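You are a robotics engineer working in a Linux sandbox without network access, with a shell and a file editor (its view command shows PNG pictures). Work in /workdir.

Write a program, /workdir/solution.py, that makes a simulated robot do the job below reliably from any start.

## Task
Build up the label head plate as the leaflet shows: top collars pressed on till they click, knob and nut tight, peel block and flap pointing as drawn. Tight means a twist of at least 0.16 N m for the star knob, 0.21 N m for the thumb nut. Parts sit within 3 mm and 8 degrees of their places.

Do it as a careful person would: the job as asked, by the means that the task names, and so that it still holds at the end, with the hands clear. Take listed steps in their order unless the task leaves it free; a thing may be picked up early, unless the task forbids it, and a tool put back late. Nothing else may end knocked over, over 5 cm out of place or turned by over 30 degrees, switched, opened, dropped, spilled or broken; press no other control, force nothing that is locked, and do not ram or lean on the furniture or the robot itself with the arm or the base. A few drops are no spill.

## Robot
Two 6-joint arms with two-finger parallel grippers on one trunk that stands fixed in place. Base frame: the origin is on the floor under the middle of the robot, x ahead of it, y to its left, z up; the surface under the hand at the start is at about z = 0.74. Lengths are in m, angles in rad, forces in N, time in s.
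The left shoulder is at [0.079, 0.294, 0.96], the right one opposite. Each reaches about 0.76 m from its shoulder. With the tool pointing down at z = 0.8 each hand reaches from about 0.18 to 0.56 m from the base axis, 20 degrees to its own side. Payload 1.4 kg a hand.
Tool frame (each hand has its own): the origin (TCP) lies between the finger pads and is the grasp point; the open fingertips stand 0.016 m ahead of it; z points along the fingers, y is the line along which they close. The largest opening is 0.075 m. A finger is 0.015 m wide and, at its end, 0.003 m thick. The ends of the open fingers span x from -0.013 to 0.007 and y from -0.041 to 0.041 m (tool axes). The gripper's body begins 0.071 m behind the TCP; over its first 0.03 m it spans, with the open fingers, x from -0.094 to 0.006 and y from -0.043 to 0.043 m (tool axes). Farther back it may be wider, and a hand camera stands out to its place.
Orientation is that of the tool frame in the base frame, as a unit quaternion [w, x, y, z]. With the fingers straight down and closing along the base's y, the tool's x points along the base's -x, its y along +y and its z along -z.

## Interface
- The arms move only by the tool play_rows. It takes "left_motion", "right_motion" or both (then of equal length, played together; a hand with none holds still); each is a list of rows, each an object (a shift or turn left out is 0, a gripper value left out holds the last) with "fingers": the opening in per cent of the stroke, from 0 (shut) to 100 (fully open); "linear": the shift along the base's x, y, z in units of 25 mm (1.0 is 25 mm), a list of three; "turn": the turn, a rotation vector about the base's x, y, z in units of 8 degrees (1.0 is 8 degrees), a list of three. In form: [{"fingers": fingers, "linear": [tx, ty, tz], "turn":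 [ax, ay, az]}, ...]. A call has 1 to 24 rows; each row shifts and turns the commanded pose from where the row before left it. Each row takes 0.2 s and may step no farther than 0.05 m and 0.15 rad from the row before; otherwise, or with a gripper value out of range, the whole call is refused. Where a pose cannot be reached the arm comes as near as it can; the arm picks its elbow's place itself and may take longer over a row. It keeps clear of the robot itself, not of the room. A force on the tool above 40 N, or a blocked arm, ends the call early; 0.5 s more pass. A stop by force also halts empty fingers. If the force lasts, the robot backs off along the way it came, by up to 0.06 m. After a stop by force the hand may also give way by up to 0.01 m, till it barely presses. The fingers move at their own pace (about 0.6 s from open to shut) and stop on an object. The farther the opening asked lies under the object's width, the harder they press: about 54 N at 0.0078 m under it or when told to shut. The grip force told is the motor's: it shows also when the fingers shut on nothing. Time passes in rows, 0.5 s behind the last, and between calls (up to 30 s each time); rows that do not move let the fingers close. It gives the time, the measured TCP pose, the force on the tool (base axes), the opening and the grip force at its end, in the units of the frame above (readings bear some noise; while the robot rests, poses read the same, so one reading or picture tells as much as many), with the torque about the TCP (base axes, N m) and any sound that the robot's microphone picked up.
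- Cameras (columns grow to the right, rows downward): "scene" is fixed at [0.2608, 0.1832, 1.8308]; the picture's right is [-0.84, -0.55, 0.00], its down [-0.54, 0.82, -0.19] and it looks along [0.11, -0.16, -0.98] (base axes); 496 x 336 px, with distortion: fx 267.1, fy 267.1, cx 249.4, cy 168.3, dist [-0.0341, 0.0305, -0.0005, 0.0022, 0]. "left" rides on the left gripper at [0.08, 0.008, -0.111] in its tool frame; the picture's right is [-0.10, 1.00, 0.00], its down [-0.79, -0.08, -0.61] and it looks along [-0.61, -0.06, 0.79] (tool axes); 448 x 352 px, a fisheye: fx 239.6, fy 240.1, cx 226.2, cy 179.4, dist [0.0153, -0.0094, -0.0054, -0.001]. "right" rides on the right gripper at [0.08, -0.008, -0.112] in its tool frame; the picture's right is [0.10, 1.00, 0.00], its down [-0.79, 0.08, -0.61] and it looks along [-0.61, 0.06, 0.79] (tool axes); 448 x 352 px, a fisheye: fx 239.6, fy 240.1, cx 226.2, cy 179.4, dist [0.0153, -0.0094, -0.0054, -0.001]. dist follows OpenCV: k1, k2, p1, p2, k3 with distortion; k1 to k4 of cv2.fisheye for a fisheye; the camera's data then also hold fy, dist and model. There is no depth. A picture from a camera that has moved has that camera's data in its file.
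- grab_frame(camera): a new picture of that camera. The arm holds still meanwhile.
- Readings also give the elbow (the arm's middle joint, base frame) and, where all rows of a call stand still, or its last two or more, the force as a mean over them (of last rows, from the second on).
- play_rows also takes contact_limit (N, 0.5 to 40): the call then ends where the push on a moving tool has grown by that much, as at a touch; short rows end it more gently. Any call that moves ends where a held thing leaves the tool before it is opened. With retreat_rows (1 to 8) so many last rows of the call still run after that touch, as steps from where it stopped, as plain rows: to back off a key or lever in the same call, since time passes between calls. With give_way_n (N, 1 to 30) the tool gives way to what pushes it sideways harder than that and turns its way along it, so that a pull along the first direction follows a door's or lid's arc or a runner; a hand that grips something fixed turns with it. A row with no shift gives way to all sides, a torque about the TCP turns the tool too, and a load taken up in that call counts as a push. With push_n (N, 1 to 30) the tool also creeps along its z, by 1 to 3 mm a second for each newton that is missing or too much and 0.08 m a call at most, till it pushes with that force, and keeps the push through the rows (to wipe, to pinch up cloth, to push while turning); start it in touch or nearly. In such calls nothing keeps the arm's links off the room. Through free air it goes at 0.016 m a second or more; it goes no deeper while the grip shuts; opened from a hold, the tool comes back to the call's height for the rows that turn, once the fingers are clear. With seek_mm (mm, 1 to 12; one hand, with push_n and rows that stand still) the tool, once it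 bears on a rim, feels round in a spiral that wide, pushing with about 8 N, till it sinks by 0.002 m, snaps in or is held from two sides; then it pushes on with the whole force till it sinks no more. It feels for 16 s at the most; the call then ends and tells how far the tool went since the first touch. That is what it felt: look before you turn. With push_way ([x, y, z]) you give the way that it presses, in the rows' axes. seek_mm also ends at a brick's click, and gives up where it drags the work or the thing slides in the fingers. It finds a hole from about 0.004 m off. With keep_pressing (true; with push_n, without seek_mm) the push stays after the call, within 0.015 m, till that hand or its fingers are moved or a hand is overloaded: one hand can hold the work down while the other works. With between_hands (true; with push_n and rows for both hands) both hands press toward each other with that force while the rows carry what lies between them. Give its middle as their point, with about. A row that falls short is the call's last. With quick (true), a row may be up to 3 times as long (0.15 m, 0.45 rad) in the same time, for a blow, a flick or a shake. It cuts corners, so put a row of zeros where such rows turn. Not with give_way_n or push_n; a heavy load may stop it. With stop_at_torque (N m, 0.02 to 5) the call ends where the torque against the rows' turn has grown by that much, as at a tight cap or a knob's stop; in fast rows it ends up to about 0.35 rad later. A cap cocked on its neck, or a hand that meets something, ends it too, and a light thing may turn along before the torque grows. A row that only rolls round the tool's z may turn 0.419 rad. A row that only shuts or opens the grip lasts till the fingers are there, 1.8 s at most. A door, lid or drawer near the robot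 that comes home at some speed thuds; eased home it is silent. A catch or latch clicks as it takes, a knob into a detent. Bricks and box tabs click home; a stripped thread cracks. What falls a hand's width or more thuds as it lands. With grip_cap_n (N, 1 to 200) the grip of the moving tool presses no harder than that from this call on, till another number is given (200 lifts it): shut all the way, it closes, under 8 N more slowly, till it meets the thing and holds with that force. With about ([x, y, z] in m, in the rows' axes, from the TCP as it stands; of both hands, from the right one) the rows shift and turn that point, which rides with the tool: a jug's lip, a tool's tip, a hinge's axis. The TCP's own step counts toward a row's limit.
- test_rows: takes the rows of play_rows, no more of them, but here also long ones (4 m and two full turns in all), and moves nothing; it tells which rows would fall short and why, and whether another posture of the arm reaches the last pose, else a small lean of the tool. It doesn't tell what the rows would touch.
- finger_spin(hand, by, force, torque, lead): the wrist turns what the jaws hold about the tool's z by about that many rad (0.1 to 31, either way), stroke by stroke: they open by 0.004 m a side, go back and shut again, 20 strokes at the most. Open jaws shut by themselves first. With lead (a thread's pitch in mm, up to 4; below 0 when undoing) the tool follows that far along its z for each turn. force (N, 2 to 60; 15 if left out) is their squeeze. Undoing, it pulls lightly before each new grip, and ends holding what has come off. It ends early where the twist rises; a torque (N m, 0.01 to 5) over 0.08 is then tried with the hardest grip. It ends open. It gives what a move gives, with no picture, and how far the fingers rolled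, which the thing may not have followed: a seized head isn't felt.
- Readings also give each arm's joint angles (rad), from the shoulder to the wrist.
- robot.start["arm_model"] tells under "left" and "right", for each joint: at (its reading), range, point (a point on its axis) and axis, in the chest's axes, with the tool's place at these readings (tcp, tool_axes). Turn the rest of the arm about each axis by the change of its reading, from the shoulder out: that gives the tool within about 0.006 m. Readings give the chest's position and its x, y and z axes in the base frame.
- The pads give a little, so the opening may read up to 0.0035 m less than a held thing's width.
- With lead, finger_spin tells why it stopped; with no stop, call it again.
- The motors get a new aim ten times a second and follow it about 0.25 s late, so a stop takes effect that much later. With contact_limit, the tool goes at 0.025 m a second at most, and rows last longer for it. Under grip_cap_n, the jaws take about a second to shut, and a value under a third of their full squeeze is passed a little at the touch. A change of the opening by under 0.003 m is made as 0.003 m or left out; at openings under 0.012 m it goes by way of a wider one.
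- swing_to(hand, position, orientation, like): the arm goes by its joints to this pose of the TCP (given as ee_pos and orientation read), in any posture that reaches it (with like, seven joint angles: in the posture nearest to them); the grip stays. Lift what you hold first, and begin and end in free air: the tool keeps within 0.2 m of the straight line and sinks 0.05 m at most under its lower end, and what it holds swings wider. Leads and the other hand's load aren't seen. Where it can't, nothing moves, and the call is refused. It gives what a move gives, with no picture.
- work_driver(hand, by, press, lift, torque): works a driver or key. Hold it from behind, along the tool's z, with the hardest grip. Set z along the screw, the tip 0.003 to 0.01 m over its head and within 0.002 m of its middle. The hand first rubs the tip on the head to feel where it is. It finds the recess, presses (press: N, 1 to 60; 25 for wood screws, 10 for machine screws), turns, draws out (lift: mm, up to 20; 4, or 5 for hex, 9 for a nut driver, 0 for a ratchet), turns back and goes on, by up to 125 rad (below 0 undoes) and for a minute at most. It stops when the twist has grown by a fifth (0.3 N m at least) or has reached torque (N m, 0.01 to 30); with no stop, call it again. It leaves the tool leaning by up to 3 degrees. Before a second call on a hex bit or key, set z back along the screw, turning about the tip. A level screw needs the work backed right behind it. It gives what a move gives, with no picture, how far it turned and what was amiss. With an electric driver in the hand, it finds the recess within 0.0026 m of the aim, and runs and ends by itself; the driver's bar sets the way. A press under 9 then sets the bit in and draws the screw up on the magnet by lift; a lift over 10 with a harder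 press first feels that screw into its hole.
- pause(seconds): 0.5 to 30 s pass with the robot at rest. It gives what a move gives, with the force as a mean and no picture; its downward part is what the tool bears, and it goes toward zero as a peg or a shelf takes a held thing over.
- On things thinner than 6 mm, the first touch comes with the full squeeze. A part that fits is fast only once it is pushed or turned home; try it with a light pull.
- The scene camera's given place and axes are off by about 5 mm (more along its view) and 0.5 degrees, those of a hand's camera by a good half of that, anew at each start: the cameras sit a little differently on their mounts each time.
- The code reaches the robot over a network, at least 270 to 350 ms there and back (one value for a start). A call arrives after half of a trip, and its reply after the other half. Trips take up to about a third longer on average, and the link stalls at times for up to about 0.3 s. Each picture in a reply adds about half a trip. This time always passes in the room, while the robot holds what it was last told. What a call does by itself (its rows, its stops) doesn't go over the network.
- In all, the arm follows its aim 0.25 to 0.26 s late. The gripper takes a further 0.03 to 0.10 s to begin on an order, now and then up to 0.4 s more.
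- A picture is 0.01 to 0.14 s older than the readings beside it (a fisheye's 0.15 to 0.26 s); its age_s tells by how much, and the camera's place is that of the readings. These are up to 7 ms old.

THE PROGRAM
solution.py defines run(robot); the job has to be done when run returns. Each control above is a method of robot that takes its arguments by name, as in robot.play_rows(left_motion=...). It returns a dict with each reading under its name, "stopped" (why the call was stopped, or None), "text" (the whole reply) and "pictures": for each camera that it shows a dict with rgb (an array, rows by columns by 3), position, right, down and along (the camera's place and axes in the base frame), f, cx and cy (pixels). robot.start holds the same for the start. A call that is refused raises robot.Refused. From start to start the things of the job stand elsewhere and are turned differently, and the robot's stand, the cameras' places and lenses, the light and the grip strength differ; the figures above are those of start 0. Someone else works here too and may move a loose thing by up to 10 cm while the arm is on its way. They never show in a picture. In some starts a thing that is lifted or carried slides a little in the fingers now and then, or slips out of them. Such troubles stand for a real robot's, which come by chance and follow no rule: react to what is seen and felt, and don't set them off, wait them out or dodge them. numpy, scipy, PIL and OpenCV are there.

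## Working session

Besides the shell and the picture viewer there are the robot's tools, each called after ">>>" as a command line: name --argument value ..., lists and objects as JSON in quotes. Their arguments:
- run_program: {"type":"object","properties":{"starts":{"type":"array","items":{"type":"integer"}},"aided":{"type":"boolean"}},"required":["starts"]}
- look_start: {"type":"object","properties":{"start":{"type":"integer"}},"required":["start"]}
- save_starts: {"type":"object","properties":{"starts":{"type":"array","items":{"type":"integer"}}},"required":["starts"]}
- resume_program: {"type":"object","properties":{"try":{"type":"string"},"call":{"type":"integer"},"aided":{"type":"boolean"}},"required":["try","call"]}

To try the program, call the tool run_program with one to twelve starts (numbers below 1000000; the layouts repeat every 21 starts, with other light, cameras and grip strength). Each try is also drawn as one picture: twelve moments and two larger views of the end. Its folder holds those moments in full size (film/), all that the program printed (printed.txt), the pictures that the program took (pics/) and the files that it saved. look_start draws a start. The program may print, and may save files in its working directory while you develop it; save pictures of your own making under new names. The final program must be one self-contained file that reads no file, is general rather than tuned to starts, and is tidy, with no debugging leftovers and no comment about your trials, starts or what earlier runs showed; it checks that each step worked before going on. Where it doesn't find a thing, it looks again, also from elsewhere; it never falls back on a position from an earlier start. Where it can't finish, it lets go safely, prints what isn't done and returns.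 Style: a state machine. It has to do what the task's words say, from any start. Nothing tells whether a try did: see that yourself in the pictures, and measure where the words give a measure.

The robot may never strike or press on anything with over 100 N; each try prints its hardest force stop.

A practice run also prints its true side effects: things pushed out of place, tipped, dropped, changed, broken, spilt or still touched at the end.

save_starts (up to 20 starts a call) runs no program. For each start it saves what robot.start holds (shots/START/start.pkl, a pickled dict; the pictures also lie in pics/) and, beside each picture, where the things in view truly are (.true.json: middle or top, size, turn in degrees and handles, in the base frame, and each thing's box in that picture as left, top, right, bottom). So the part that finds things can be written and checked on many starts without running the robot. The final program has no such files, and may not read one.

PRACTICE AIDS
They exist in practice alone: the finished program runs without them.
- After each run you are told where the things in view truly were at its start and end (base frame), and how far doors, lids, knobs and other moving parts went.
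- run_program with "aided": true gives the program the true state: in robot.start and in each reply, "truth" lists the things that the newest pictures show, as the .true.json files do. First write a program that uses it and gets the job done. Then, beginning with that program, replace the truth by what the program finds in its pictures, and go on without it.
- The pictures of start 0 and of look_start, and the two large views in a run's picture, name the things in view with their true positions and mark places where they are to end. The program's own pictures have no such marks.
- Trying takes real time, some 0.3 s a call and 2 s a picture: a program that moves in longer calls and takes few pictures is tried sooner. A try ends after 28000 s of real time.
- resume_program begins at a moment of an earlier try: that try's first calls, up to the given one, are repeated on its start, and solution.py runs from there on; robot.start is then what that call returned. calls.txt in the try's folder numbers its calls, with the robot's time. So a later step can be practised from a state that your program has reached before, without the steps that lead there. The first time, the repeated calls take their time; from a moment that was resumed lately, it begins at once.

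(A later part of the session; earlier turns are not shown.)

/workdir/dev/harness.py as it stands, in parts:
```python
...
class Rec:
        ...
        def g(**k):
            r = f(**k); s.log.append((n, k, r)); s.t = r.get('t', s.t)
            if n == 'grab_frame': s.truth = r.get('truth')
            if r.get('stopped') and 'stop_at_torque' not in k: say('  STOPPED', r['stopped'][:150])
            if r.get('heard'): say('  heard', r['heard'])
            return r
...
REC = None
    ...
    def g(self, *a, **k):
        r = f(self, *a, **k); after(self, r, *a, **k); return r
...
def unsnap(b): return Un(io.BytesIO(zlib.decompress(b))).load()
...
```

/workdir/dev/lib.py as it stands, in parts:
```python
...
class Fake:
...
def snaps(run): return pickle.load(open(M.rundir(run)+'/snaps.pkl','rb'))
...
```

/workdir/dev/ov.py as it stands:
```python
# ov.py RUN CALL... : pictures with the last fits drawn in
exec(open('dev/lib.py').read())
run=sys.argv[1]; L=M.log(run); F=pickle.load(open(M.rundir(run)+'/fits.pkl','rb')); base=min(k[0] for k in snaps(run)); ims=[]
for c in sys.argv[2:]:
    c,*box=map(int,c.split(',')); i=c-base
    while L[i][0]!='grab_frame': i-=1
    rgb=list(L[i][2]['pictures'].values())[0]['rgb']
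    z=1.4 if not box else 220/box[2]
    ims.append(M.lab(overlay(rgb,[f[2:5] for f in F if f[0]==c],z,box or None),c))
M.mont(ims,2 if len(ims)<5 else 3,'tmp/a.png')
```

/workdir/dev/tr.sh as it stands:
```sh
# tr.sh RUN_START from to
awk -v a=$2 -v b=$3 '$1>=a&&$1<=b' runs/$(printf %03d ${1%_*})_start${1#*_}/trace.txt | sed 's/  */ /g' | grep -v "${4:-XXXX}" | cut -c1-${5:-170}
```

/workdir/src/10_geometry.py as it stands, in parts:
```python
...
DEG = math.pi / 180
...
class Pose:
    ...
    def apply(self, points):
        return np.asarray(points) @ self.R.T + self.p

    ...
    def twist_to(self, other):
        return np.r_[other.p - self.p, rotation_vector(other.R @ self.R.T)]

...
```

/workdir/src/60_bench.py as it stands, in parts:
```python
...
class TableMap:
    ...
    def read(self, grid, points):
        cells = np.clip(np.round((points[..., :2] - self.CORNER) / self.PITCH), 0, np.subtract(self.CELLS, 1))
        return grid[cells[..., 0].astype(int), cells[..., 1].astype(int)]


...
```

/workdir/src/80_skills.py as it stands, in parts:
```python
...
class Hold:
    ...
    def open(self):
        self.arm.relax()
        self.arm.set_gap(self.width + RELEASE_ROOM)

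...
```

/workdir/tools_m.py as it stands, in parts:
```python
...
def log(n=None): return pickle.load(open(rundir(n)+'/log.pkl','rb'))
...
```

```bash
cd /workdir && cat dev/snapset.py; cat > dev/t_slide.py <<'EOF'
exec(open('dev/lib.py').read())
for d in sorted(glob.glob('runs/031_*')):
    run='31_'+d.split('start')[1]; L=M.log(run); REC=Rec(Fake(L[0][2])); S=snaps(run); first=None
    for key in sorted(S,key=lambda k:k[0]):
        if key[1] not in('LIFT','CARRY','INSERT','SEAT'): continue
        job=unsnap(S[key])[0]; h=job.hold
        if not h: continue
        v=h.part.variable.value
        if key[1]=='LIFT': first=v; shown=False; continue
        if first is None: continue
        tw=first.twist_to(v); g=(v.apply(h.grip.point)-first.apply(h.grip.point))*1e3
        if (np.linalg.norm(g)>1.8 or abs(tw[4])>2.5*DEG) and not shown: print(run,key,h.part.shape.name,g.round(1),(tw[3:]/DEG).round(1)); shown=True
EOF
python dev/t_slide.py; sh dev/tr.sh 25_7 200 240 stock 150
```

```text
def snapset(pats, states=None):
    """jobs whose last call was a picture, with that view"""
    global REC
    for pat in pats:
      for d in sorted(glob.glob('runs/%03d_start*'%pat)):
        L=pickle.load(open(d+'/log.pkl','rb')); REC=Rec(Fake(L[0][2])); seen=set()
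        for key,blob in pickle.load(open(d+'/snaps.pkl','rb')).items():
            c=key[0]
            if c in seen or L[c][0]!='grab_frame' or L[c][1]['camera']=='scene' or (states and key[1] not in states): continue
            seen.add(c); job=unsnap(blob)[0]; arm=next(a for a in job.bench.arms if a.side==L[c][1]['camera'])
            if not arm.calibrated: continue
            yield d[6:].replace('_start','_'),c,key[1],job,View(arm,L[c][2]['pictures'][arm.side]),L[c][2].get('truth')
31_14 (442, 'CARRY') clip-on collar [ 2.  -0.1 -0.2] [-0.4 -8.9 -0.9]
31_14 (550, 'CARRY') clip-on collar [ 1.3 -0.1 -0.3] [-0.4 -9.5 -1.4]
31_14 (905, 'INSERT') peel block [-1.8 -0.1 -0.3] [ 0.1 -0.1 -0.1]
31_14 (938, 'INSERT') peel block [-0.6  0.5  4.1] [-1.8 -8.9  1.5]
31_15 (351, 'SEAT') guide roller [ 0.6 -0.1 -1.8] [0. 0. 0.]
31_15 (461, 'SEAT') clip-on collar [-0. -0. -2.] [-0.1 -0.1 -0.2]
31_15 (556, 'INSERT') star knob [-0.4  0.2  2.3] [ 0.  -3.7  2.1]
31_15 (687, 'CARRY') peel block [-0.6  0.4  3. ] [ 0.7 -3.2  0.4]
31_15 (883, 'INSERT') flap [-0.3  0.2 -1.9] [-0.1 -0.  -0.6]
31_15 (914, 'INSERT') flap [-2.5  0.2  1.3] [ 0.4  5.  -4.2]
31_16 (374, 'SEAT') clip-on collar [ 1.1  0.1 -1.6] [-0.   0.  -0.1]
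31_16 (496, 'SEAT') clamp disc [ 1.8  0.1 -0.5] [ 0.  0. -0.]
31_16 (657, 'INSERT') peel block [ 1.9 -0.1  0.2] [0.1 0.1 0.4]
31_16 (835, 'CARRY') flap [-1.5  0.   1.7] [ 0.3  3.3 -6.3]
31_17 (662, 'CARRY') peel block [-1.7  0.7 -0.6] [-0.1 -0.1 -0.8]
31_18 (271, 'INSERT') flat collar [ 1.2 -0.1  1.9] [-0.   0.  -0.1]
31_18 (538, 'SEAT') star knob [1.1 0.3 0.4] [-0.2 -2.8  6.8]
31_19 (473, 'INSERT') clamp disc [ 2.1 -0.  -0.5] [0.1 0.2 0. ]
 201 474 see l plate F n150 q0.46 s2.1/n125 q0.44 s3.2 err[-14.5 5.8 -0.2] yaw-0.5 lean0/0 | flat T n79 q0.68 s0.4 c0.5 err[-14.5 2.8 0.8] yaw0.0 lean
 201 474 CARRY flat collar 1 
 204 480 see l plate T n75 q0.99 s6.3/n76 q1.00 s2.4 err[-9.4 -2.1 -0.2] yaw0.6 lean0/0 | flat T n80 q0.75 s0.7 c0.5 err[-10.4 -0.6 1.2] yaw-0.0 lean2
 204 480 INSERT flat collar 1 
 206 484 see l plate T n73 q0.92 s3.9 err[-9.2 -2.9 -0.1] yaw0.5 lean0/0 | flat T n80 q0.72 s0.4 c0.6 err[-5. -4.3 2. ] yaw0.0 lean1/0
 208 487 see l plate T n73 q0.85 s1.1 err[-9.1 -2.9 -0.1] yaw0.5 lean0/0 | flat T n80 q0.70 s0.7 c0.6 err[-5. -4. 2.2] yaw0.0 lean1/0
 208 487 hover at[ 5.5 -3. 55.3] lean1.2 yaw-0.1 gap34.5 F[-13.6 11.3 -3.3] M-0.03
 209 493 wriggle at[-7.6 2.9 55.2] lean2.0 yaw0.0 gap34.5 F[ 6.2 -4.4 0.4] M-0.01
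 209 493 touches at[-7.4 2.8 54. ] lean1.9 yaw0.0 gap34.5 F[ 6.2 -4.4 0.4] M-0.01
 209 493 INSERT flat collar 2 
 212 496 see l plate F n79 q0.53 s3.2/n132 q0.17 s2.6 err[-9.3 -3. -0.1] yaw0.5 lean0/0 | flat T n78 q0.64 s1.1 c0.5 err[-12.5 1.7 -11.8] yaw0.0 lean1
 214 499 see l plate T n76 q0.96 s3.8 err[-7.5 -3.7 -0.1] yaw0.6 lean0/0 | flat T n78 q0.58 s0.7 c0.5 err[-7.2 -3.1 0.8] yaw0.0 lean3/5
 214 499 hover at[-6.4 4.5 70.9] lean2.6 yaw-0.1 gap34.5 F[-0.5 0.2 -0.2] M0.01
 216 507 wriggle at[-3. 1.7 54.2] lean1.2 yaw-0.0 gap34.5 F[-9.2 7.4 2.2] M0.00
 216 507 touches at[-2.7 1.6 53.3] lean1.1 yaw-0.0 gap34.5 F[-9.2 7.4 2.2] M0.00
 216 507 INSERT flat collar 3 
 217 508 STOPPED stopped in row 3 (left hand): the force on the tool passed its limit at 40 N (the readings are from after the stop); the commanded po
 219 508 see l plate T n69 q0.90 s1.6 err[-7.7 -3.4 -0.1] yaw0.6 lean0/0 | flat T n78 q0.58 s0.6 c0.5 err[-4.5 -3.8 0.3] yaw-0.0 lean1/3
 221 512 see l plate T n72 q0.88 s1.4 err[-7.7 -3.4 -0.1] yaw0.6 lean0/0 | flat T n78 q0.59 s0.7 c0.5 err[-3.5 -5. 1.1] yaw0.0 lean0/3
 221 512 hover at[ 0.7 1. 54.2] lean0.2 yaw-0.0 gap34.5 F[ 1.1 -0.6 -0.6] M-0.02
 223 520 wriggle at[ 1.2 -0. 53. ] lean0.1 yaw0.2 gap34.5 F[-1.6 1.1 4.2] M0.01
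 223 520 touches at[ 1.3 -0. 52.7] lean0.1 yaw0.2 gap34.5 F[-1.6 1.1 4.2] M0.01
 223 520 INSERT flat collar 4 
 226 523 see l plate F n114 q0.36 s0.9/n89 q0.43 s5.1 err[-7.7 -3.4 -0.1] yaw0.6 lean0/0 | flat T n78 q0.58 s0.5 c0.5 err[-11.4 2.6 -7.9] yaw0.0 lean2
 230 527 see l plate T n74 q0.99 s3.4 err[-7.2 -3.3 -0.1] yaw0.6 lean0/0 | flat T n78 q0.56 s0.5 c0.5 err[-7.7 -2.4 1. ] yaw-0.0 lean0/2
 230 527 hover at[ 3.7 0.6 56.1] lean0.3 yaw-0.0 gap34.5 F[-0.7 0.1 -0.5] M0.05
 232 536 STOPPED stopped in row 3 (left hand): the force on the tool passed its limit at 40 N (the readings are from after the stop); the commanded po
 232 536 wriggle at[ 0.5 0.3 54.6] lean0.5 yaw0.1 gap34.5 F[ 0.1 -0.5 1.6] M0.00
 232 536 touches at[ 0.9 0.1 53.4] lean0.3 yaw0.1 gap34.5 F[ 0.1 -0.5 1.6] M0.00
 232 536 INSERT flat collar 5 
 235 538 see l plate T n77 q0.95 s1.2 err[-6.9 -3.6 -0. ] yaw0.5 lean0/0 | flat T n78 q0.53 s0.3 c0.5 err[-5.7 -3.7 0.6] yaw-0.0 lean2/1
 237 542 see l plate T n73 q0.96 s1.9 err[-6.8 -3.8 -0. ] yaw0.5 lean0/0 | flat T n78 q0.53 s0.3 c0.5 err[-5.4 -4.5 0.7] yaw0.0 lean0/3
 237 542 hover at[ 3. -0.1 53.7] lean0.1 yaw-0.0 gap34.5 F[0.2 0. 0. ] M-0.02
 239 550 wriggle at[ 0.2 0.2 26.7] lean0.3 yaw-0.2 gap34.5 F[-19.4 16.8 -2.1] M-0.01
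 239 550 SEAT flat collar 1 
 240 552 STOPPED stopped in row 3 (left hand): the force on the tool passed its limit at 40 N (the readings are from after the stop); the commanded po
```

```bash
cd /workdir && sh dev/tr.sh 31_14 864 1036 stock 175 | sed 's/see r plate/r/; s/see l plate/l/; s/err\[[^]]*\] yaw[-0-9.]* lean0\/0 |/|/'
```

```text
 864 1836 r T n121(131) q0.93 s1.3 err[-8.3 0.2 0.1] yaw0.7 lean0/0
 864 1836 sits True n87 q0.61 s2.0 c0.8 share 1.00 z0.4 err[-6.4 1.6 -0.3] yaw-0.7 lean0/0
 864 1836 CHOOSE peel block 1 
 864 1836 PICK peel block 1 right tilt0 swing83 [ 484.6 -459.4 744. ]
 867 1842 r T n79(92) q1.00 s2.0 err[-8.4 0.2 0.1] yaw0.7 lean0/0
 870 1849 r T n66(78) q0.94 s1.6 | peel T n191 q0.68 s1.6 c0.7/n191 q0.73 s0.5 c0.7 err[-1. 2.7 -0. ] yaw0.8 lean0/0
 873 1852 r T n37(52) q0.86 s1.0 | peel T n191 q0.68 s3.8 c1.1/n191 q0.76 s0.7 c1.1 err[-1.2 2.8 0.2] yaw0.9 lean0/0
 875 1856 close True gap23.8 [-0.6 -0. 7. ]
 875 1856 LIFT peel block 1 
 878 1859 r T n78(93) q0.95 s1.4 | peel T n123 q0.76 s1.6 c0.8/n117 q0.68 s0.6 c0.7 err[-2.8 2.3 -1.4] yaw1.0 lean2/1
 878 1859 CARRY peel block 1 
 882 1867 r T n64 q1.00 s0.3 | peel T n123 q0.49 s0.9 c1.3/n117 q0.72 s0.8 c1.2 err[-8.3 1.5 1.4] yaw1.1 lean1/2
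 882 1867 INSERT peel block 1 
 885 1872 r T n49 q1.00 s0.2 | peel T n117 q0.63 s0.8 c1.1/n121 q0.57 s3.6 c1.1 err[-8.3 1.4 0.7] yaw0.6 lean0/2
 888 1875 r T n46 q1.00 s0.4 | peel T n117 q0.63 s0.7 c1.0/n117 q0.59 s0.4 c1.0 err[-8.4 0.6 0.6] yaw1.6 lean0/2
 888 1875 hover at[ 1.1 1.1 39.5] lean0.4 yaw-0.1 gap23.8 F[ 0.1 0.2 -2.7] M0.01
 889 1882 wriggle at[ 0.8 -0.5 33.2] lean0.5 yaw-0.1 gap23.8 F[-2.4 -0.4 5.1] M0.02
 889 1882 touches at[ 0.6 -0.5 32.7] lean0.5 yaw-0.1 gap23.8 F[-2.4 -0.4 5.1] M0.02
 889 1882 INSERT peel block 2 
 892 1885 r T n45 q1.00 s0.9 | peel T n123 q0.70 s0.9 c1.1/n121 q0.57 s4.1 c1.0 err[-8.4 -0.2 -0.5] yaw0.9 lean1/1
 895 1888 r T n45 q1.00 s0.7 | peel T n123 q0.70 s0.7 c1.1/n121 q0.37 s3.0 c1.1 err[-8.2 0.2 -0.5] yaw0.9 lean1/1
 895 1888 hover at[ 2.5 -0.4 37.4] lean0.6 yaw0.2 gap23.8 F[-0.4 -0.9 -3.4] M0.01
 897 1896 wriggle at[-0. 1. 33.] lean0.5 yaw-0.1 gap23.8 F[-1.8 1.2 5.2] M-0.02
 897 1896 touches at[-0.1 1. 32.9] lean0.5 yaw-0.1 gap23.8 F[-1.8 1.2 5.2] M-0.02
 897 1896 INSERT peel block 3 
 900 1899 r T n46 q1.00 s0.6 | peel T n123 q0.68 s0.4 c1.1/n123 q0.68 s0.3 c1.1 err[-8.1 0.9 0.8] yaw0.7 lean0/2
 903 1902 r T n47 q1.00 s0.9 | peel T n123 q0.68 s0.4 c1.1/n123 q0.68 s0.2 c1.1 err[-7.9 1.5 0.5] yaw0.8 lean0/2
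 903 1902 hover at[ 1.3 1.9 40.4] lean0.5 yaw0.0 gap23.8 F[-0.1 0.3 -2.6] M0.02
 905 1910 wriggle at[-1.2 1.9 33. ] lean0.3 yaw-0.4 gap23.8 F[-1. -0.1 5.2] M-0.01
 905 1910 touches at[-1.2 1.9 32.9] lean0.3 yaw-0.4 gap23.8 F[-1. -0.1 5.2] M-0.01
 905 1910 INSERT peel block 4 
 908 1913 r T n46 q1.00 s0.6 | peel T n123 q0.69 s0.6 c1.1/n121 q0.43 s3.0 c1.1 err[-8.2 0.7 -0.3] yaw0.7 lean0/1
 911 1917 r T n46 q1.00 s1.0 | peel T n123 q0.70 s0.4 c1.1/n122 q0.40 s2.1 c1.1 err[-7.9 1. -0.4] yaw0.8 lean0/2
 911 1917 hover at[ 1.7 0.9 39.5] lean0.1 yaw0.0 gap23.8 F[-1.2 -0.1 -3.1] M0.02
 913 1925 wriggle at[-1.5 2.8 32.8] lean0.9 yaw-0.4 gap23.8 F[-0.7 0.2 6.5] M-0.06
 913 1925 touches at[-1.5 2.8 32.7] lean0.9 yaw-0.4 gap23.8 F[-0.7 0.2 6.5] M-0.06
 913 1925 INSERT peel block 5 
 913 1925 SET_DOWN peel block 1 
 918 1936 r N n0 q0.00 s0.0 | peel T n124 q0.73 s0.5 c1.1/n123 q0.74 s0.3 c1.1 err[-0.2 -2.8 1.1] yaw1.1 lean1/1
 921 1945 CHOOSE peel block 2 
 921 1945 PICK peel block 2 right tilt0 swing-2 [ 269.8 -655. 740. ]
 924 1949 r N n0 q0.00 s0.0 err[-8.4 0.2 0.1] yaw0.7 lean0/0
 927 1954 r N n0 q0.00 s0.0 | peel T n157 q0.61 s2.7 c0.9/n157 q0.59 s0.6 c0.9 err[ 0. -3.8 -0.1] yaw0.5 lean0/0
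 930 1958 r N n0 q0.00 s0.0 | peel T n157 q0.65 s2.2 c1.2/n157 q0.68 s0.3 c1.1 err[ 0.5 -3.7 -0.1] yaw0.5 lean0/0
 931 1960 close True gap23.8 [ 0.4 0. 10.5]
 931 1960 LIFT peel block 2 
 934 1963 r N n0 q0.00 s0.0 | peel T n119 q0.72 s1.1 c1.0/n118 q0.70 s0.6 c1.0 err[ 1.1 -2.2 -0. ] yaw1.1 lean1/1
 934 1963 CARRY peel block 2 
 938 1974 r T n61(67) q1.00 s0.3 | peel T n120 q0.57 s1.9 c0.8/n117 q0.51 s1.6 c0.8 err[-9.1 3.1 3. ] yaw0.1 lean10/6
 938 1974 INSERT peel block 6 
 941 1978 r T n51 q1.00 s1.1 | peel T n117 q0.65 s1.6 c0.6/n117 q0.61 s0.5 c0.7 err[-8.2 0.8 -2.3] yaw-0.2 lean1/3
 944 1982 r T n51 q1.00 s0.4 | peel T n117 q0.56 s0.5 c0.6/n116 q0.54 s1.1 c0.5 err[-8.8 1.7 -2.9] yaw-0.2 lean1/3
 944 1982 hover at[ 0. -0.5 38. ] lean1.1 yaw0.1 gap23.5 F[ 0.5 -0.1 -2.8] M-0.01
 945 1989 wriggle at[-1.4 0.2 28.4] lean0.2 yaw-0.1 gap23.5 F[0. 0.5 0.3] M-0.03
 948 1991 r T n48 q1.00 s0.8 | peel T n117 q0.70 s1.7 c0.6/n116 q0.51 s2.0 c0.5 err[-8.9 1.3 -4.1] yaw-0.2 lean0/4
 951 1994 r T n48 q1.00 s1.1 | peel T n117 q0.70 s1.2 c0.6/n116 q0.61 s1.4 c0.6 err[-8.5 1.4 -3.5] yaw-0.2 lean0/4
 951 1994 hover at[ 0.3 0.8 30.4] lean0.1 yaw0.1 gap23.5 F[ 0.4 1.4 -3.8] M-0.03
 952 2001 wriggle at[-0.8 0.5 27.7] lean0.3 yaw0.2 gap23.5 F[-0.3 0.8 2.9] M-0.01
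 952 2001 touches at[-1.3 0.4 26.5] lean0.3 yaw0.2 gap23.5 F[-0.3 0.8 2.9] M-0.01
 952 2001 INSERT peel block 7 
 955 2004 r T n49 q1.00 s0.5 | peel T n117 q0.70 s0.9 c0.6/n114 q0.48 s2.3 c0.5 err[-8.6 1.2 -4.7] yaw-0.0 lean0/4
 958 2007 r T n49 q1.00 s1.1 | peel T n117 q0.68 s0.6 c0.6/n117 q0.64 s0.8 c0.6 err[-8.3 1.8 -4.8] yaw-0.0 lean0/4
 958 2007 hover at[ 1. 1. 33.1] lean0.1 yaw0.3 gap23.5 F[ 0.3 0.6 -3.1] M-0.01
 960 2015 wriggle at[ 0.6 1.9 26.5] lean0.6 yaw0.0 gap23.5 F[0.2 1.9 4.4] M-0.05
 960 2015 touches at[ 0.4 1.8 26. ] lean0.6 yaw0.0 gap23.5 F[0.2 1.9 4.4] M-0.05
 960 2015 INSERT peel block 8 
 963 2018 r T n49 q1.00 s0.6 | peel T n116 q0.74 s0.5 c0.6/n117 q0.73 s0.5 c0.6 err[-8.8 1.9 -4.9] yaw-0.3 lean1/5
 966 2021 r T n50 q1.00 s0.4 | peel T n116 q0.74 s0.4 c0.6/n117 q0.69 s0.5 c0.6 err[-8.6 1.9 -4.9] yaw-0.2 lean1/5
 966 2021 hover at[ 1.9 2.6 33. ] lean0.6 yaw0.1 gap23.5 F[ 0.9 0.3 -3.2] M0.02
 968 2030 wriggle at[-0.4 1.3 26.1] lean0.2 yaw-0.2 gap23.5 F[-0.1 2.1 5.5] M-0.07
 968 2030 touches at[-0.5 1.2 25.8] lean0.2 yaw-0.2 gap23.5 F[-0.1 2.1 5.5] M-0.07
 968 2030 INSERT peel block 9 
 971 2032 r T n47 q1.00 s0.5 | peel T n116 q0.72 s0.5 c0.6/n117 q0.64 s0.7 c0.6 err[-8.7 1.8 -5.5] yaw-0.4 lean0/4
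 974 2036 r T n48 q1.00 s0.3 | peel T n116 q0.72 s0.5 c0.6/n117 q0.70 s0.4 c0.6 err[-8.4 2.4 -5.6] yaw-0.3 lean0/4
 974 2036 hover at[ 1.3 1.8 32.3] lean0.2 yaw-0.0 gap23.5 F[ 0.6 0.4 -3. ] M0.00
 976 2045 wriggle at[-0.4 0.8 25.8] lean0.3 yaw-0.1 gap23.5 F[-1.4 1.2 8.5] M-0.10
 976 2045 touches at[-0.4 0.8 25.6] lean0.3 yaw-0.1 gap23.5 F[-1.4 1.2 8.5] M-0.10
 976 2045 INSERT peel block 10 
 976 2045 SET_DOWN peel block 2 
 980 2056 r N n0 q0.00 s0.0 | peel T n116 q0.74 s0.8 c0.8/n118 q0.82 s0.9 c0.8 err[-0.7 -3.3 -2.3] yaw-0.5 lean1/4
 983 2064 CHOOSE peel block 3 
 983 2064 PICK peel block 3 right tilt0 swing-4 [ 293.3 -655.1 740. ]
 986 2068 r N n0 q0.00 s0.0 err[-8.5 0.3 0.1] yaw0.7 lean0/0
 989 2073 r N n0 q0.00 s0.0 | peel T n157 q0.63 s0.6 c1.0/n157 q0.62 s0.1 c1.0 err[-0.1 -3.6 -0. ] yaw0.5 lean0/0
 992 2077 r N n0 q0.00 s0.0 | peel T n157 q0.69 s2.6 c1.2/n157 q0.70 s0.3 c1.2 err[ 0.5 -3.3 -0. ] yaw0.6 lean0/0
 993 2079 close True gap23.8 [ 0.6 0. 10.3]
 993 2079 LIFT peel block 3 
 996 2082 r N n0 q0.00 s0.0 | peel T n118 q0.69 s0.9 c1.1/n116 q0.68 s0.9 c1.1 err[ 0.7 -1.7 -0.3] yaw0.9 lean1/1
 996 2082 CARRY peel block 3 
1000 2094 r T n60(66) q1.00 s0.4 | peel T n117 q0.74 s1.3 c1.1/n117 q0.74 s1.1 c1.1 err[-8.8 2.5 0.1] yaw1.3 lean1/1
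1000 2094 INSERT peel block 11 
1003 2098 r T n47(52) q1.00 s0.1 | peel T n117 q0.73 s0.7 c0.9/n124 q0.53 s3.0 c0.9 err[-8.6 1.7 -1. ] yaw0.6 lean1/1
1006 2101 r T n44(49) q1.00 s0.4 | peel T n117 q0.66 s0.4 c1.0/n117 q0.68 s0.3 c1.0 err[-8.1 2.1 -0.6] yaw0.7 lean1/1
1006 2101 hover at[ 0.7 0.8 39.2] lean0.6 yaw-0.0 gap23.8 F[-0.5 0.3 -1.8] M-0.01
1007 2108 wriggle at[ 0.5 -1.9 31.7] lean0.5 yaw-0.2 gap23.8 F[-0.6 0.3 3.6] M-0.03
1007 2108 touches at[ 0.5 -1.9 31.9] lean0.5 yaw-0.2 gap23.8 F[-0.6 0.3 3.6] M-0.03
1007 2108 INSERT peel block 12 
1010 2111 r T n43(47) q1.00 s0.3 | peel T n117 q0.76 s0.6 c1.0/n116 q0.53 s2.8 c0.8 err[-8.5 0.9 -1. ] yaw1.6 lean1/0
1013 2114 r T n43 q1.00 s0.9 | peel T n117 q0.68 s0.3 c1.0/n116 q0.50 s3.0 c0.8 err[-8.6 1.2 -1.1] yaw0.8 lean1/0
1013 2114 hover at[ 1.5 -0.8 37.8] lean0.5 yaw0.1 gap23.8 F[-1.2 -0.9 -4.1] M-0.01
1015 2122 wriggle at[-0.3 0.4 31.9] lean0.6 yaw-0.0 gap23.8 F[-0.7 -1.3 5.1] M-0.06
1015 2122 touches at[-0.3 0.4 32. ] lean0.7 yaw-0.0 gap23.8 F[-0.7 -1.3 5.1] M-0.06
1015 2122 INSERT peel block 13 
1018 2125 r T n46(50) q1.00 s1.0 | peel T n117 q0.69 s0.1 c1.0/n116 q0.73 s0.3 c1.0 err[-7.9 0.4 -0.8] yaw0.9 lean0/0
1021 2128 r T n47 q1.00 s0.9 | peel T n117 q0.68 s0.0 c1.0/n117 q0.64 s0.2 c1.0 err[-8.1 1. -1. ] yaw1.0 lean0/1
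1021 2128 hover at[ 1.8 0.7 39.8] lean0.4 yaw0.3 gap23.8 F[-1.5 0.4 -2.5] M-0.02
1023 2137 wriggle at[-1. 1.8 32. ] lean0.4 yaw-0.4 gap23.8 F[ 0.2 -0.4 6.6] M-0.04
1023 2137 touches at[-1. 1.8 32.2] lean0.5 yaw-0.4 gap23.8 F[ 0.2 -0.4 6.6] M-0.04
1023 2137 INSERT peel block 14 
1026 2140 r T n45 q1.00 s0.4 | peel T n117 q0.70 s0.1 c1.0/n117 q0.67 s0.1 c1.0 err[-8.6 0.8 -0.2] yaw1.7 lean0/0
1029 2143 r T n48 q1.00 s1.7 | peel T n117 q0.63 s0.1 c1.0/n116 q0.65 s0.4 c1.0 err[-8.3 1.6 -0.2] yaw1.7 lean0/0
1029 2143 hover at[ 1.2 1.2 39.7] lean0.1 yaw0.0 gap23.8 F[-0.1 -0.2 -1.7] M-0.02
1031 2152 wriggle at[-1.7 -1.6 20.7] lean0.5 yaw-0.1 gap23.8 F[-0.4 0.5 -2.8] M0.02
1031 2152 SEAT peel block 1 
1032 2155 RELEASE peel block 1 
1034 2160 VERIFY peel block 1 
1036 2160 r T n72(80) q1.00 s0.8 err[-8.4 0.3 0.1] yaw0.7 lean0/0
1036 2160 sits True n112 q1.00 s0.9 c0.5 share 0.59 z0.9 err[-7.9 0.7 0.1] yaw0.4 lean0/0
1036 2160 CHOOSE thumb nut 1 
1036 2160 PICK thumb nut 1 right tilt16 swing15 [ 471.7 -607.2 744. ]
```

```bash
cd /workdir && python dev/ov.py 31_14 888,226,130,110 944,226,130,110 1013,226,130,110 934,226,130,110 873,226,130,110 1036,226,130,110
```

```text
(no output)
```

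View /workdir/tmp/a.png

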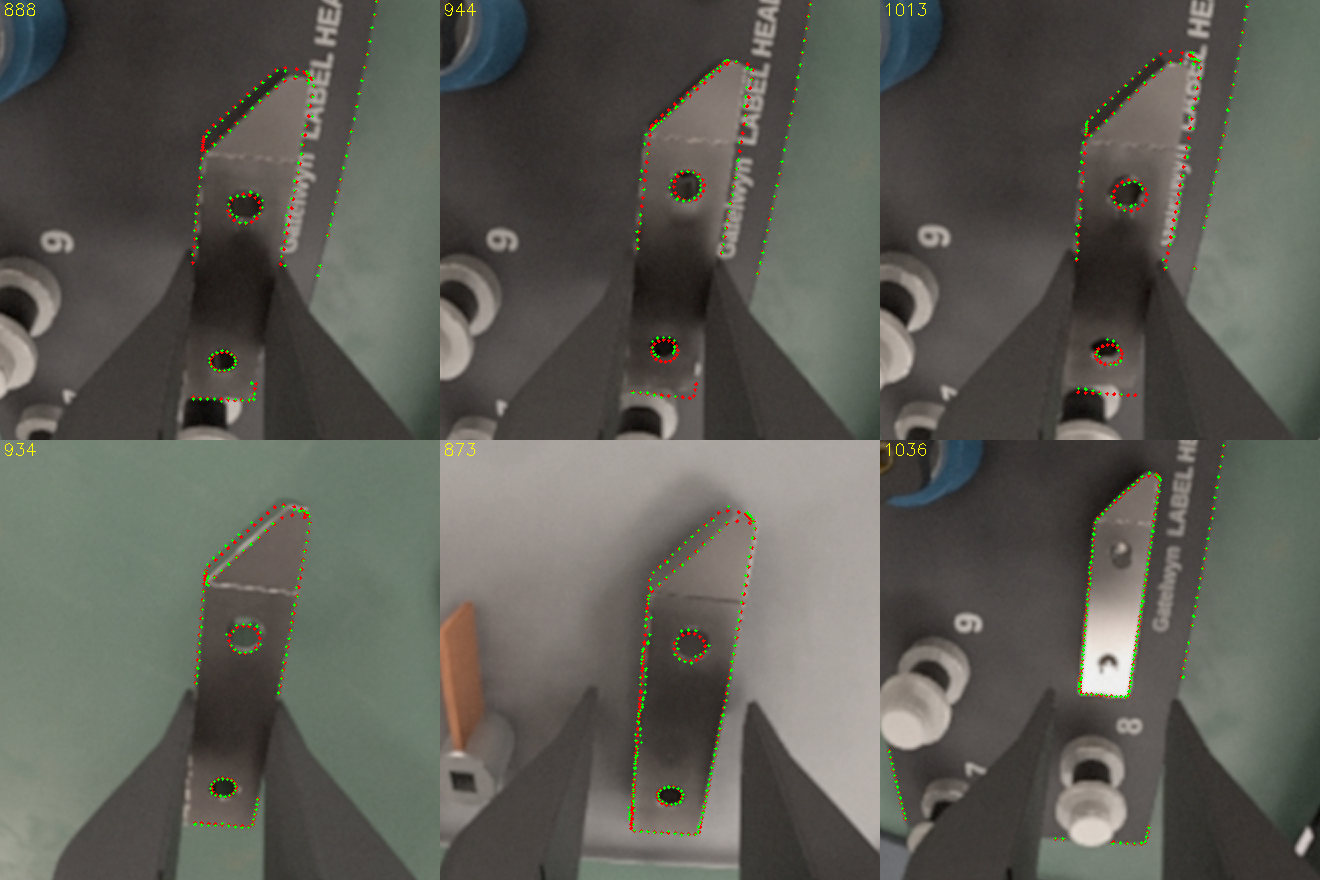

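```bash
cd /workdir && sh dev/tr.sh 31_15 852 965 stock 175 | sed 's/see r plate/r/; s/see l plate/l/; s/err\[[^]]*\] yaw[-0-9.]* lean0\/0 |/|/' | grep -v "INSERT\|touches" | head -70; python dev/ov.py 31_18 734,226,160,70 746,226,160,70 761,226,160,70 774 786 789
```

```text
 852 2026 r T n120(138) q1.00 s1.2 err[-6.4 -0.8 -0.1] yaw0.5 lean0/0
 852 2026 sits True n63 q0.86 s0.8 c0.4 share 1.00 z0.5 err[-5.7 -1.3 -0.1] yaw-0.0 lean0/0
 852 2026 CHOOSE flap 1 
 852 2026 PICK flap 1 right tilt0 swing-67 [ 507.1 -469.3 744. ]
 856 2037 r N n0 q0.00 s0.0 err[-6.4 -0.8 -0.1] yaw0.5 lean0/0
 859 2043 r N n0 q0.00 s0.0 | flap T n100 q0.91 s0.9 c0.7 err[-4. -2.1 0. ] yaw-0.4 lean0/0
 862 2046 r N n0 q0.00 s0.0 | flap T n100 q0.81 s1.2 c0.9 err[-4.1 -2.2 0.1] yaw-0.5 lean0/0
 863 2049 close True gap20.8 [-0.2 0. 8.5]
 863 2049 LIFT flap 1 
 866 2052 r N n0 q0.00 s0.0 | flap T n44 q0.81 s2.7 c0.9 err[-4.9 -1. 2.5] yaw-14.4 lean0/2
 866 2052 CARRY flap 1 
 869 2060 r T n69 q0.99 s0.9 | flap T n44 q0.77 s0.7 c1.3/n43 q0.79 s0.4 c1.3 err[-5.4 -0.6 1.7] yaw-14.2 lean0/2
 871 2064 r T n53 q1.00 s0.7 | flap T n44 q0.64 s0.5 c1.2/n43 q0.72 s0.5 c1.2 err[-6.2 -1.3 1.8] yaw-13.7 lean0/2
 874 2067 r T n55 q1.00 s0.5 | flap T n44 q0.72 s0.4 c1.2/n44 q0.74 s0.2 c1.2 err[-5.9 -1. 1.7] yaw-13.6 lean0/2
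 874 2067 hover at[ 1.1 -0.5 35.9] lean0.2 yaw-0.1 gap20.6 F[ 0.3 -0.7 0.7] M-0.05
 875 2074 wriggle at[ 0.6 0.2 28.9] lean0.0 yaw0.9 gap20.6 F[-1. -0.5 4.7] M0.03
 878 2077 r T n52 q1.00 s1.5 | flap T n44 q0.81 s0.4 c1.2 err[-5.9 -1.4 1.8] yaw-13.7 lean1/3
 881 2080 r T n55 q1.00 s1.0 | flap T n44 q0.75 s0.2 c1.2/n44 q0.75 s0.2 c1.2 err[-6.9 -1.4 1.8] yaw-13.1 lean1/3
 881 2080 hover at[-0.6 -1.5 32. ] lean0.6 yaw0.3 gap20.6 F[ 0.6 0.1 -0.1] M0.05
 883 2088 wriggle at[ 0.5 0.4 28.9] lean0.2 yaw-0.2 gap20.6 F[ 2. -0.1 3.3] M0.05
 885 2091 r T n54 q1.00 s0.6 | flap T n44 q0.72 s0.2 c1.2/n43 q0.71 s0.4 c1.2 err[-5.7 -1. 1.9] yaw-13.6 lean0/2
 888 2095 r T n53 q1.00 s1.0 | flap T n44 q0.77 s0.2 c1.2/n44 q0.79 s0.3 c1.2 err[-6. -0.9 1.1] yaw-13.5 lean0/2
 888 2095 hover at[-0.4 -0.6 36.3] lean0.2 yaw-0.0 gap20.6 F[1.3 0.8 0.2] M-0.01
 890 2103 wriggle at[ 0. 0.2 28.7] lean0.3 yaw-0.8 gap20.6 F[-0.3 0. 5.8] M-0.13
 893 2106 r T n55 q1.00 s0.9 | flap T n44 q0.79 s0.2 c1.2/n44 q0.86 s0.3 c1.2 err[-6.8 -0.7 2. ] yaw-12.8 lean1/3
 895 2110 r T n55 q1.00 s0.7 | flap T n44 q0.76 s0.2 c1.2/n44 q0.87 s0.4 c1.2 err[-6.8 -0.2 1.5] yaw-13.6 lean0/2
 895 2110 hover at[-0.1 -0.6 35.7] lean0.3 yaw-0.2 gap20.6 F[2.9 0.7 0.1] M-0.01
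 897 2118 wriggle at[ 0.3 -0.3 29. ] lean0.4 yaw0.4 gap20.6 F[-1.6 -0.2 6.2] M-0.01
 897 2118 SET_DOWN flap 1 
 899 2123 r T n80(89) q0.97 s1.1 | flap T n44 q0.63 s0.2 c1.0/n44 q0.63 s0.3 c1.0 err[-5.7 -1.1 1.4] yaw-13.7 lean1/1
 902 2131 CHOOSE flap 2 
 902 2131 PICK flap 2 right tilt0 swing4 [ 434.2 -290.2 740. ]
 904 2135 r T n79(89) q0.95 s1.7 err[-6.4 -0.9 -0.1] yaw0.5 lean0/0
 907 2140 r F n45(62) q0.76 s1.1 | flap T n106 q0.89 s1.4 c0.8 err[-4.9 -1. 0. ] yaw0.8 lean0/0
 909 2144 r F n32(54) q0.84 s1.0 | flap T n100 q0.88 s0.3 c1.0 err[-5. -1.1 0. ] yaw0.8 lean0/0
 910 2146 close True gap20.6 [-0.1 0. 10.9]
 910 2146 LIFT flap 2 
 912 2149 r T n63(84) q0.95 s0.8 | flap T n45 q0.76 s1.8 c1.5/n45 q0.79 s1.0 c1.5 err[-5.4 -1.7 1.2] yaw-3.5 lean1/2
 912 2149 CARRY flap 2 
 914 2154 r T n70 q1.00 s0.7 | flap T n46 q0.75 s0.7 c1.3/n46 q0.89 s1.2 c1.2 err[-5.4 -0.7 -1.3] yaw-0.5 lean5/1
 916 2158 r T n55 q1.00 s0.6 | flap T n47 q0.94 s0.2 c1.2 err[-4.5 -1.7 -2.1] yaw-0.3 lean1/3
 918 2161 r T n56 q1.00 s1.0 | flap T n47 q0.94 s0.2 c1.3 err[-4.3 -2. -2.5] yaw-0.2 lean0/3
 918 2161 hover at[-0.6 -0.8 32.7] lean0.2 yaw0.2 gap20.6 F[1.2 0.4 0.2] M0.00
 919 2168 wriggle at[ 1.1 0.7 22.8] lean0.5 yaw0.2 gap20.6 F[ 0.6 -0.1 -0.9] M0.02
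 919 2168 SEAT flap 1 
 921 2176 wriggle at[1.1 0.5 9.1] lean0.1 yaw0.2 gap20.6 F[-0.7 -0.9 9.7] M0.02
 922 2176 r T n44(52) q1.00 s1.3 | flap T n47 q0.94 s0.4 c1.3 err[-4.1 -1.6 -2.1] yaw-0.1 lean0/4
 924 2183 wriggle at[1.2 0.6 6.4] lean0.2 yaw-0.2 gap20.6 F[-0.9 -0.8 13.6] M-0.05
 926 2183 r T n43(53) q0.95 s1.1 | flap T n47 q0.92 s0.4 c1.2 err[-4.4 -1.8 -2.5] yaw0.3 lean0/3
 928 2189 r T n67 q0.72 s3.4/n68 q1.00 s0.5 | flap T n47 q0.92 s0.3 c1.3 err[-3.9 -1.7 -1.6] yaw0.1 lean1/3
 930 2193 r T n62 q1.00 s1.0 | flap T n47 q0.90 s0.3 c1.3 err[-3.5 -1.2 -2.6] yaw-0.2 lean1/4
 932 2196 r T n59 q1.00 s1.8 | flap T n47 q0.85 s0.4 c1.3 err[-3.9 -1.9 -2.6] yaw-0.3 lean1/4
 932 2196 hover at[ 0.7 1.2 38.6] lean0.7 yaw0.0 gap20.6 F[-0.8 -0.1 0.7] M-0.01
 934 2204 wriggle at[ 1.2 -0.1 19.1] lean0.4 yaw-0.2 gap20.6 F[-0.9 0.9 0.5] M-0.04
 934 2204 SEAT flap 2 
 936 2211 wriggle at[0.6 0.4 8.2] lean0.2 yaw0.0 gap20.6 F[-0.2 -1.5 10.9] M-0.03
 938 2211 r T n51 q1.00 s1.6 | flap T n47 q0.94 s0.4 c1.3 err[-4.3 -1.5 -2.4] yaw-0.4 lean0/3
 940 2219 wriggle at[1.3 0.2 4.6] lean0.2 yaw-0.4 gap20.6 F[-1.3 -0.6 13.5] M-0.02
 941 2219 r T n48(52) q1.00 s1.3 | flap T n47 q0.95 s0.3 c1.3 err[-4.3 -1.7 -2.3] yaw-0.8 lean0/3
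 944 2224 r T n66 q0.77 s3.7/n64 q1.00 s0.7 | flap T n47 q0.92 s0.3 c1.2 err[-3.8 -1.4 -1.7] yaw-0.5 lean1/2
 946 2229 r T n61 q1.00 s0.9 | flap T n47 q0.85 s0.3 c1.3 err[-3.7 -1.5 -2.7] yaw-0.9 lean1/4
 948 2232 r T n57 q1.00 s1.3 | flap T n47 q0.95 s0.3 c1.3 err[-3.8 -1.4 -1.8] yaw-1.2 lean0/3
 948 2232 hover at[ 0.2 1.4 36.4] lean0.3 yaw0.1 gap20.6 F[ 0.1 -0.8 0. ] M0.05
 950 2240 wriggle at[ 0.5 -0.1 16.9] lean0.2 yaw-0.9 gap20.6 F[0. 0.2 0.3] M-0.04
 950 2240 SEAT flap 3 
 952 2248 wriggle at[ 0.6 -0. 6.8] lean0.1 yaw-0.3 gap20.6 F[-0.9 -0.4 9. ] M0.01
 953 2248 r T n53 q1.00 s1.2 | flap T n47 q0.95 s0.3 c1.3 err[-4.6 -0.7 -1.5] yaw-0.6 lean0/3
 955 2256 wriggle at[0.7 0.5 3.4] lean0.1 yaw-0.3 gap20.6 F[-0.4 -1.6 11.6] M-0.07
 957 2256 r T n54 q1.00 s1.1 | flap N n31 q0.93 s0.3 c1.3 err[-4.4 -1. -2.3] yaw-0.7 lean0/3
 957 2256 RELEASE flap 1 
```

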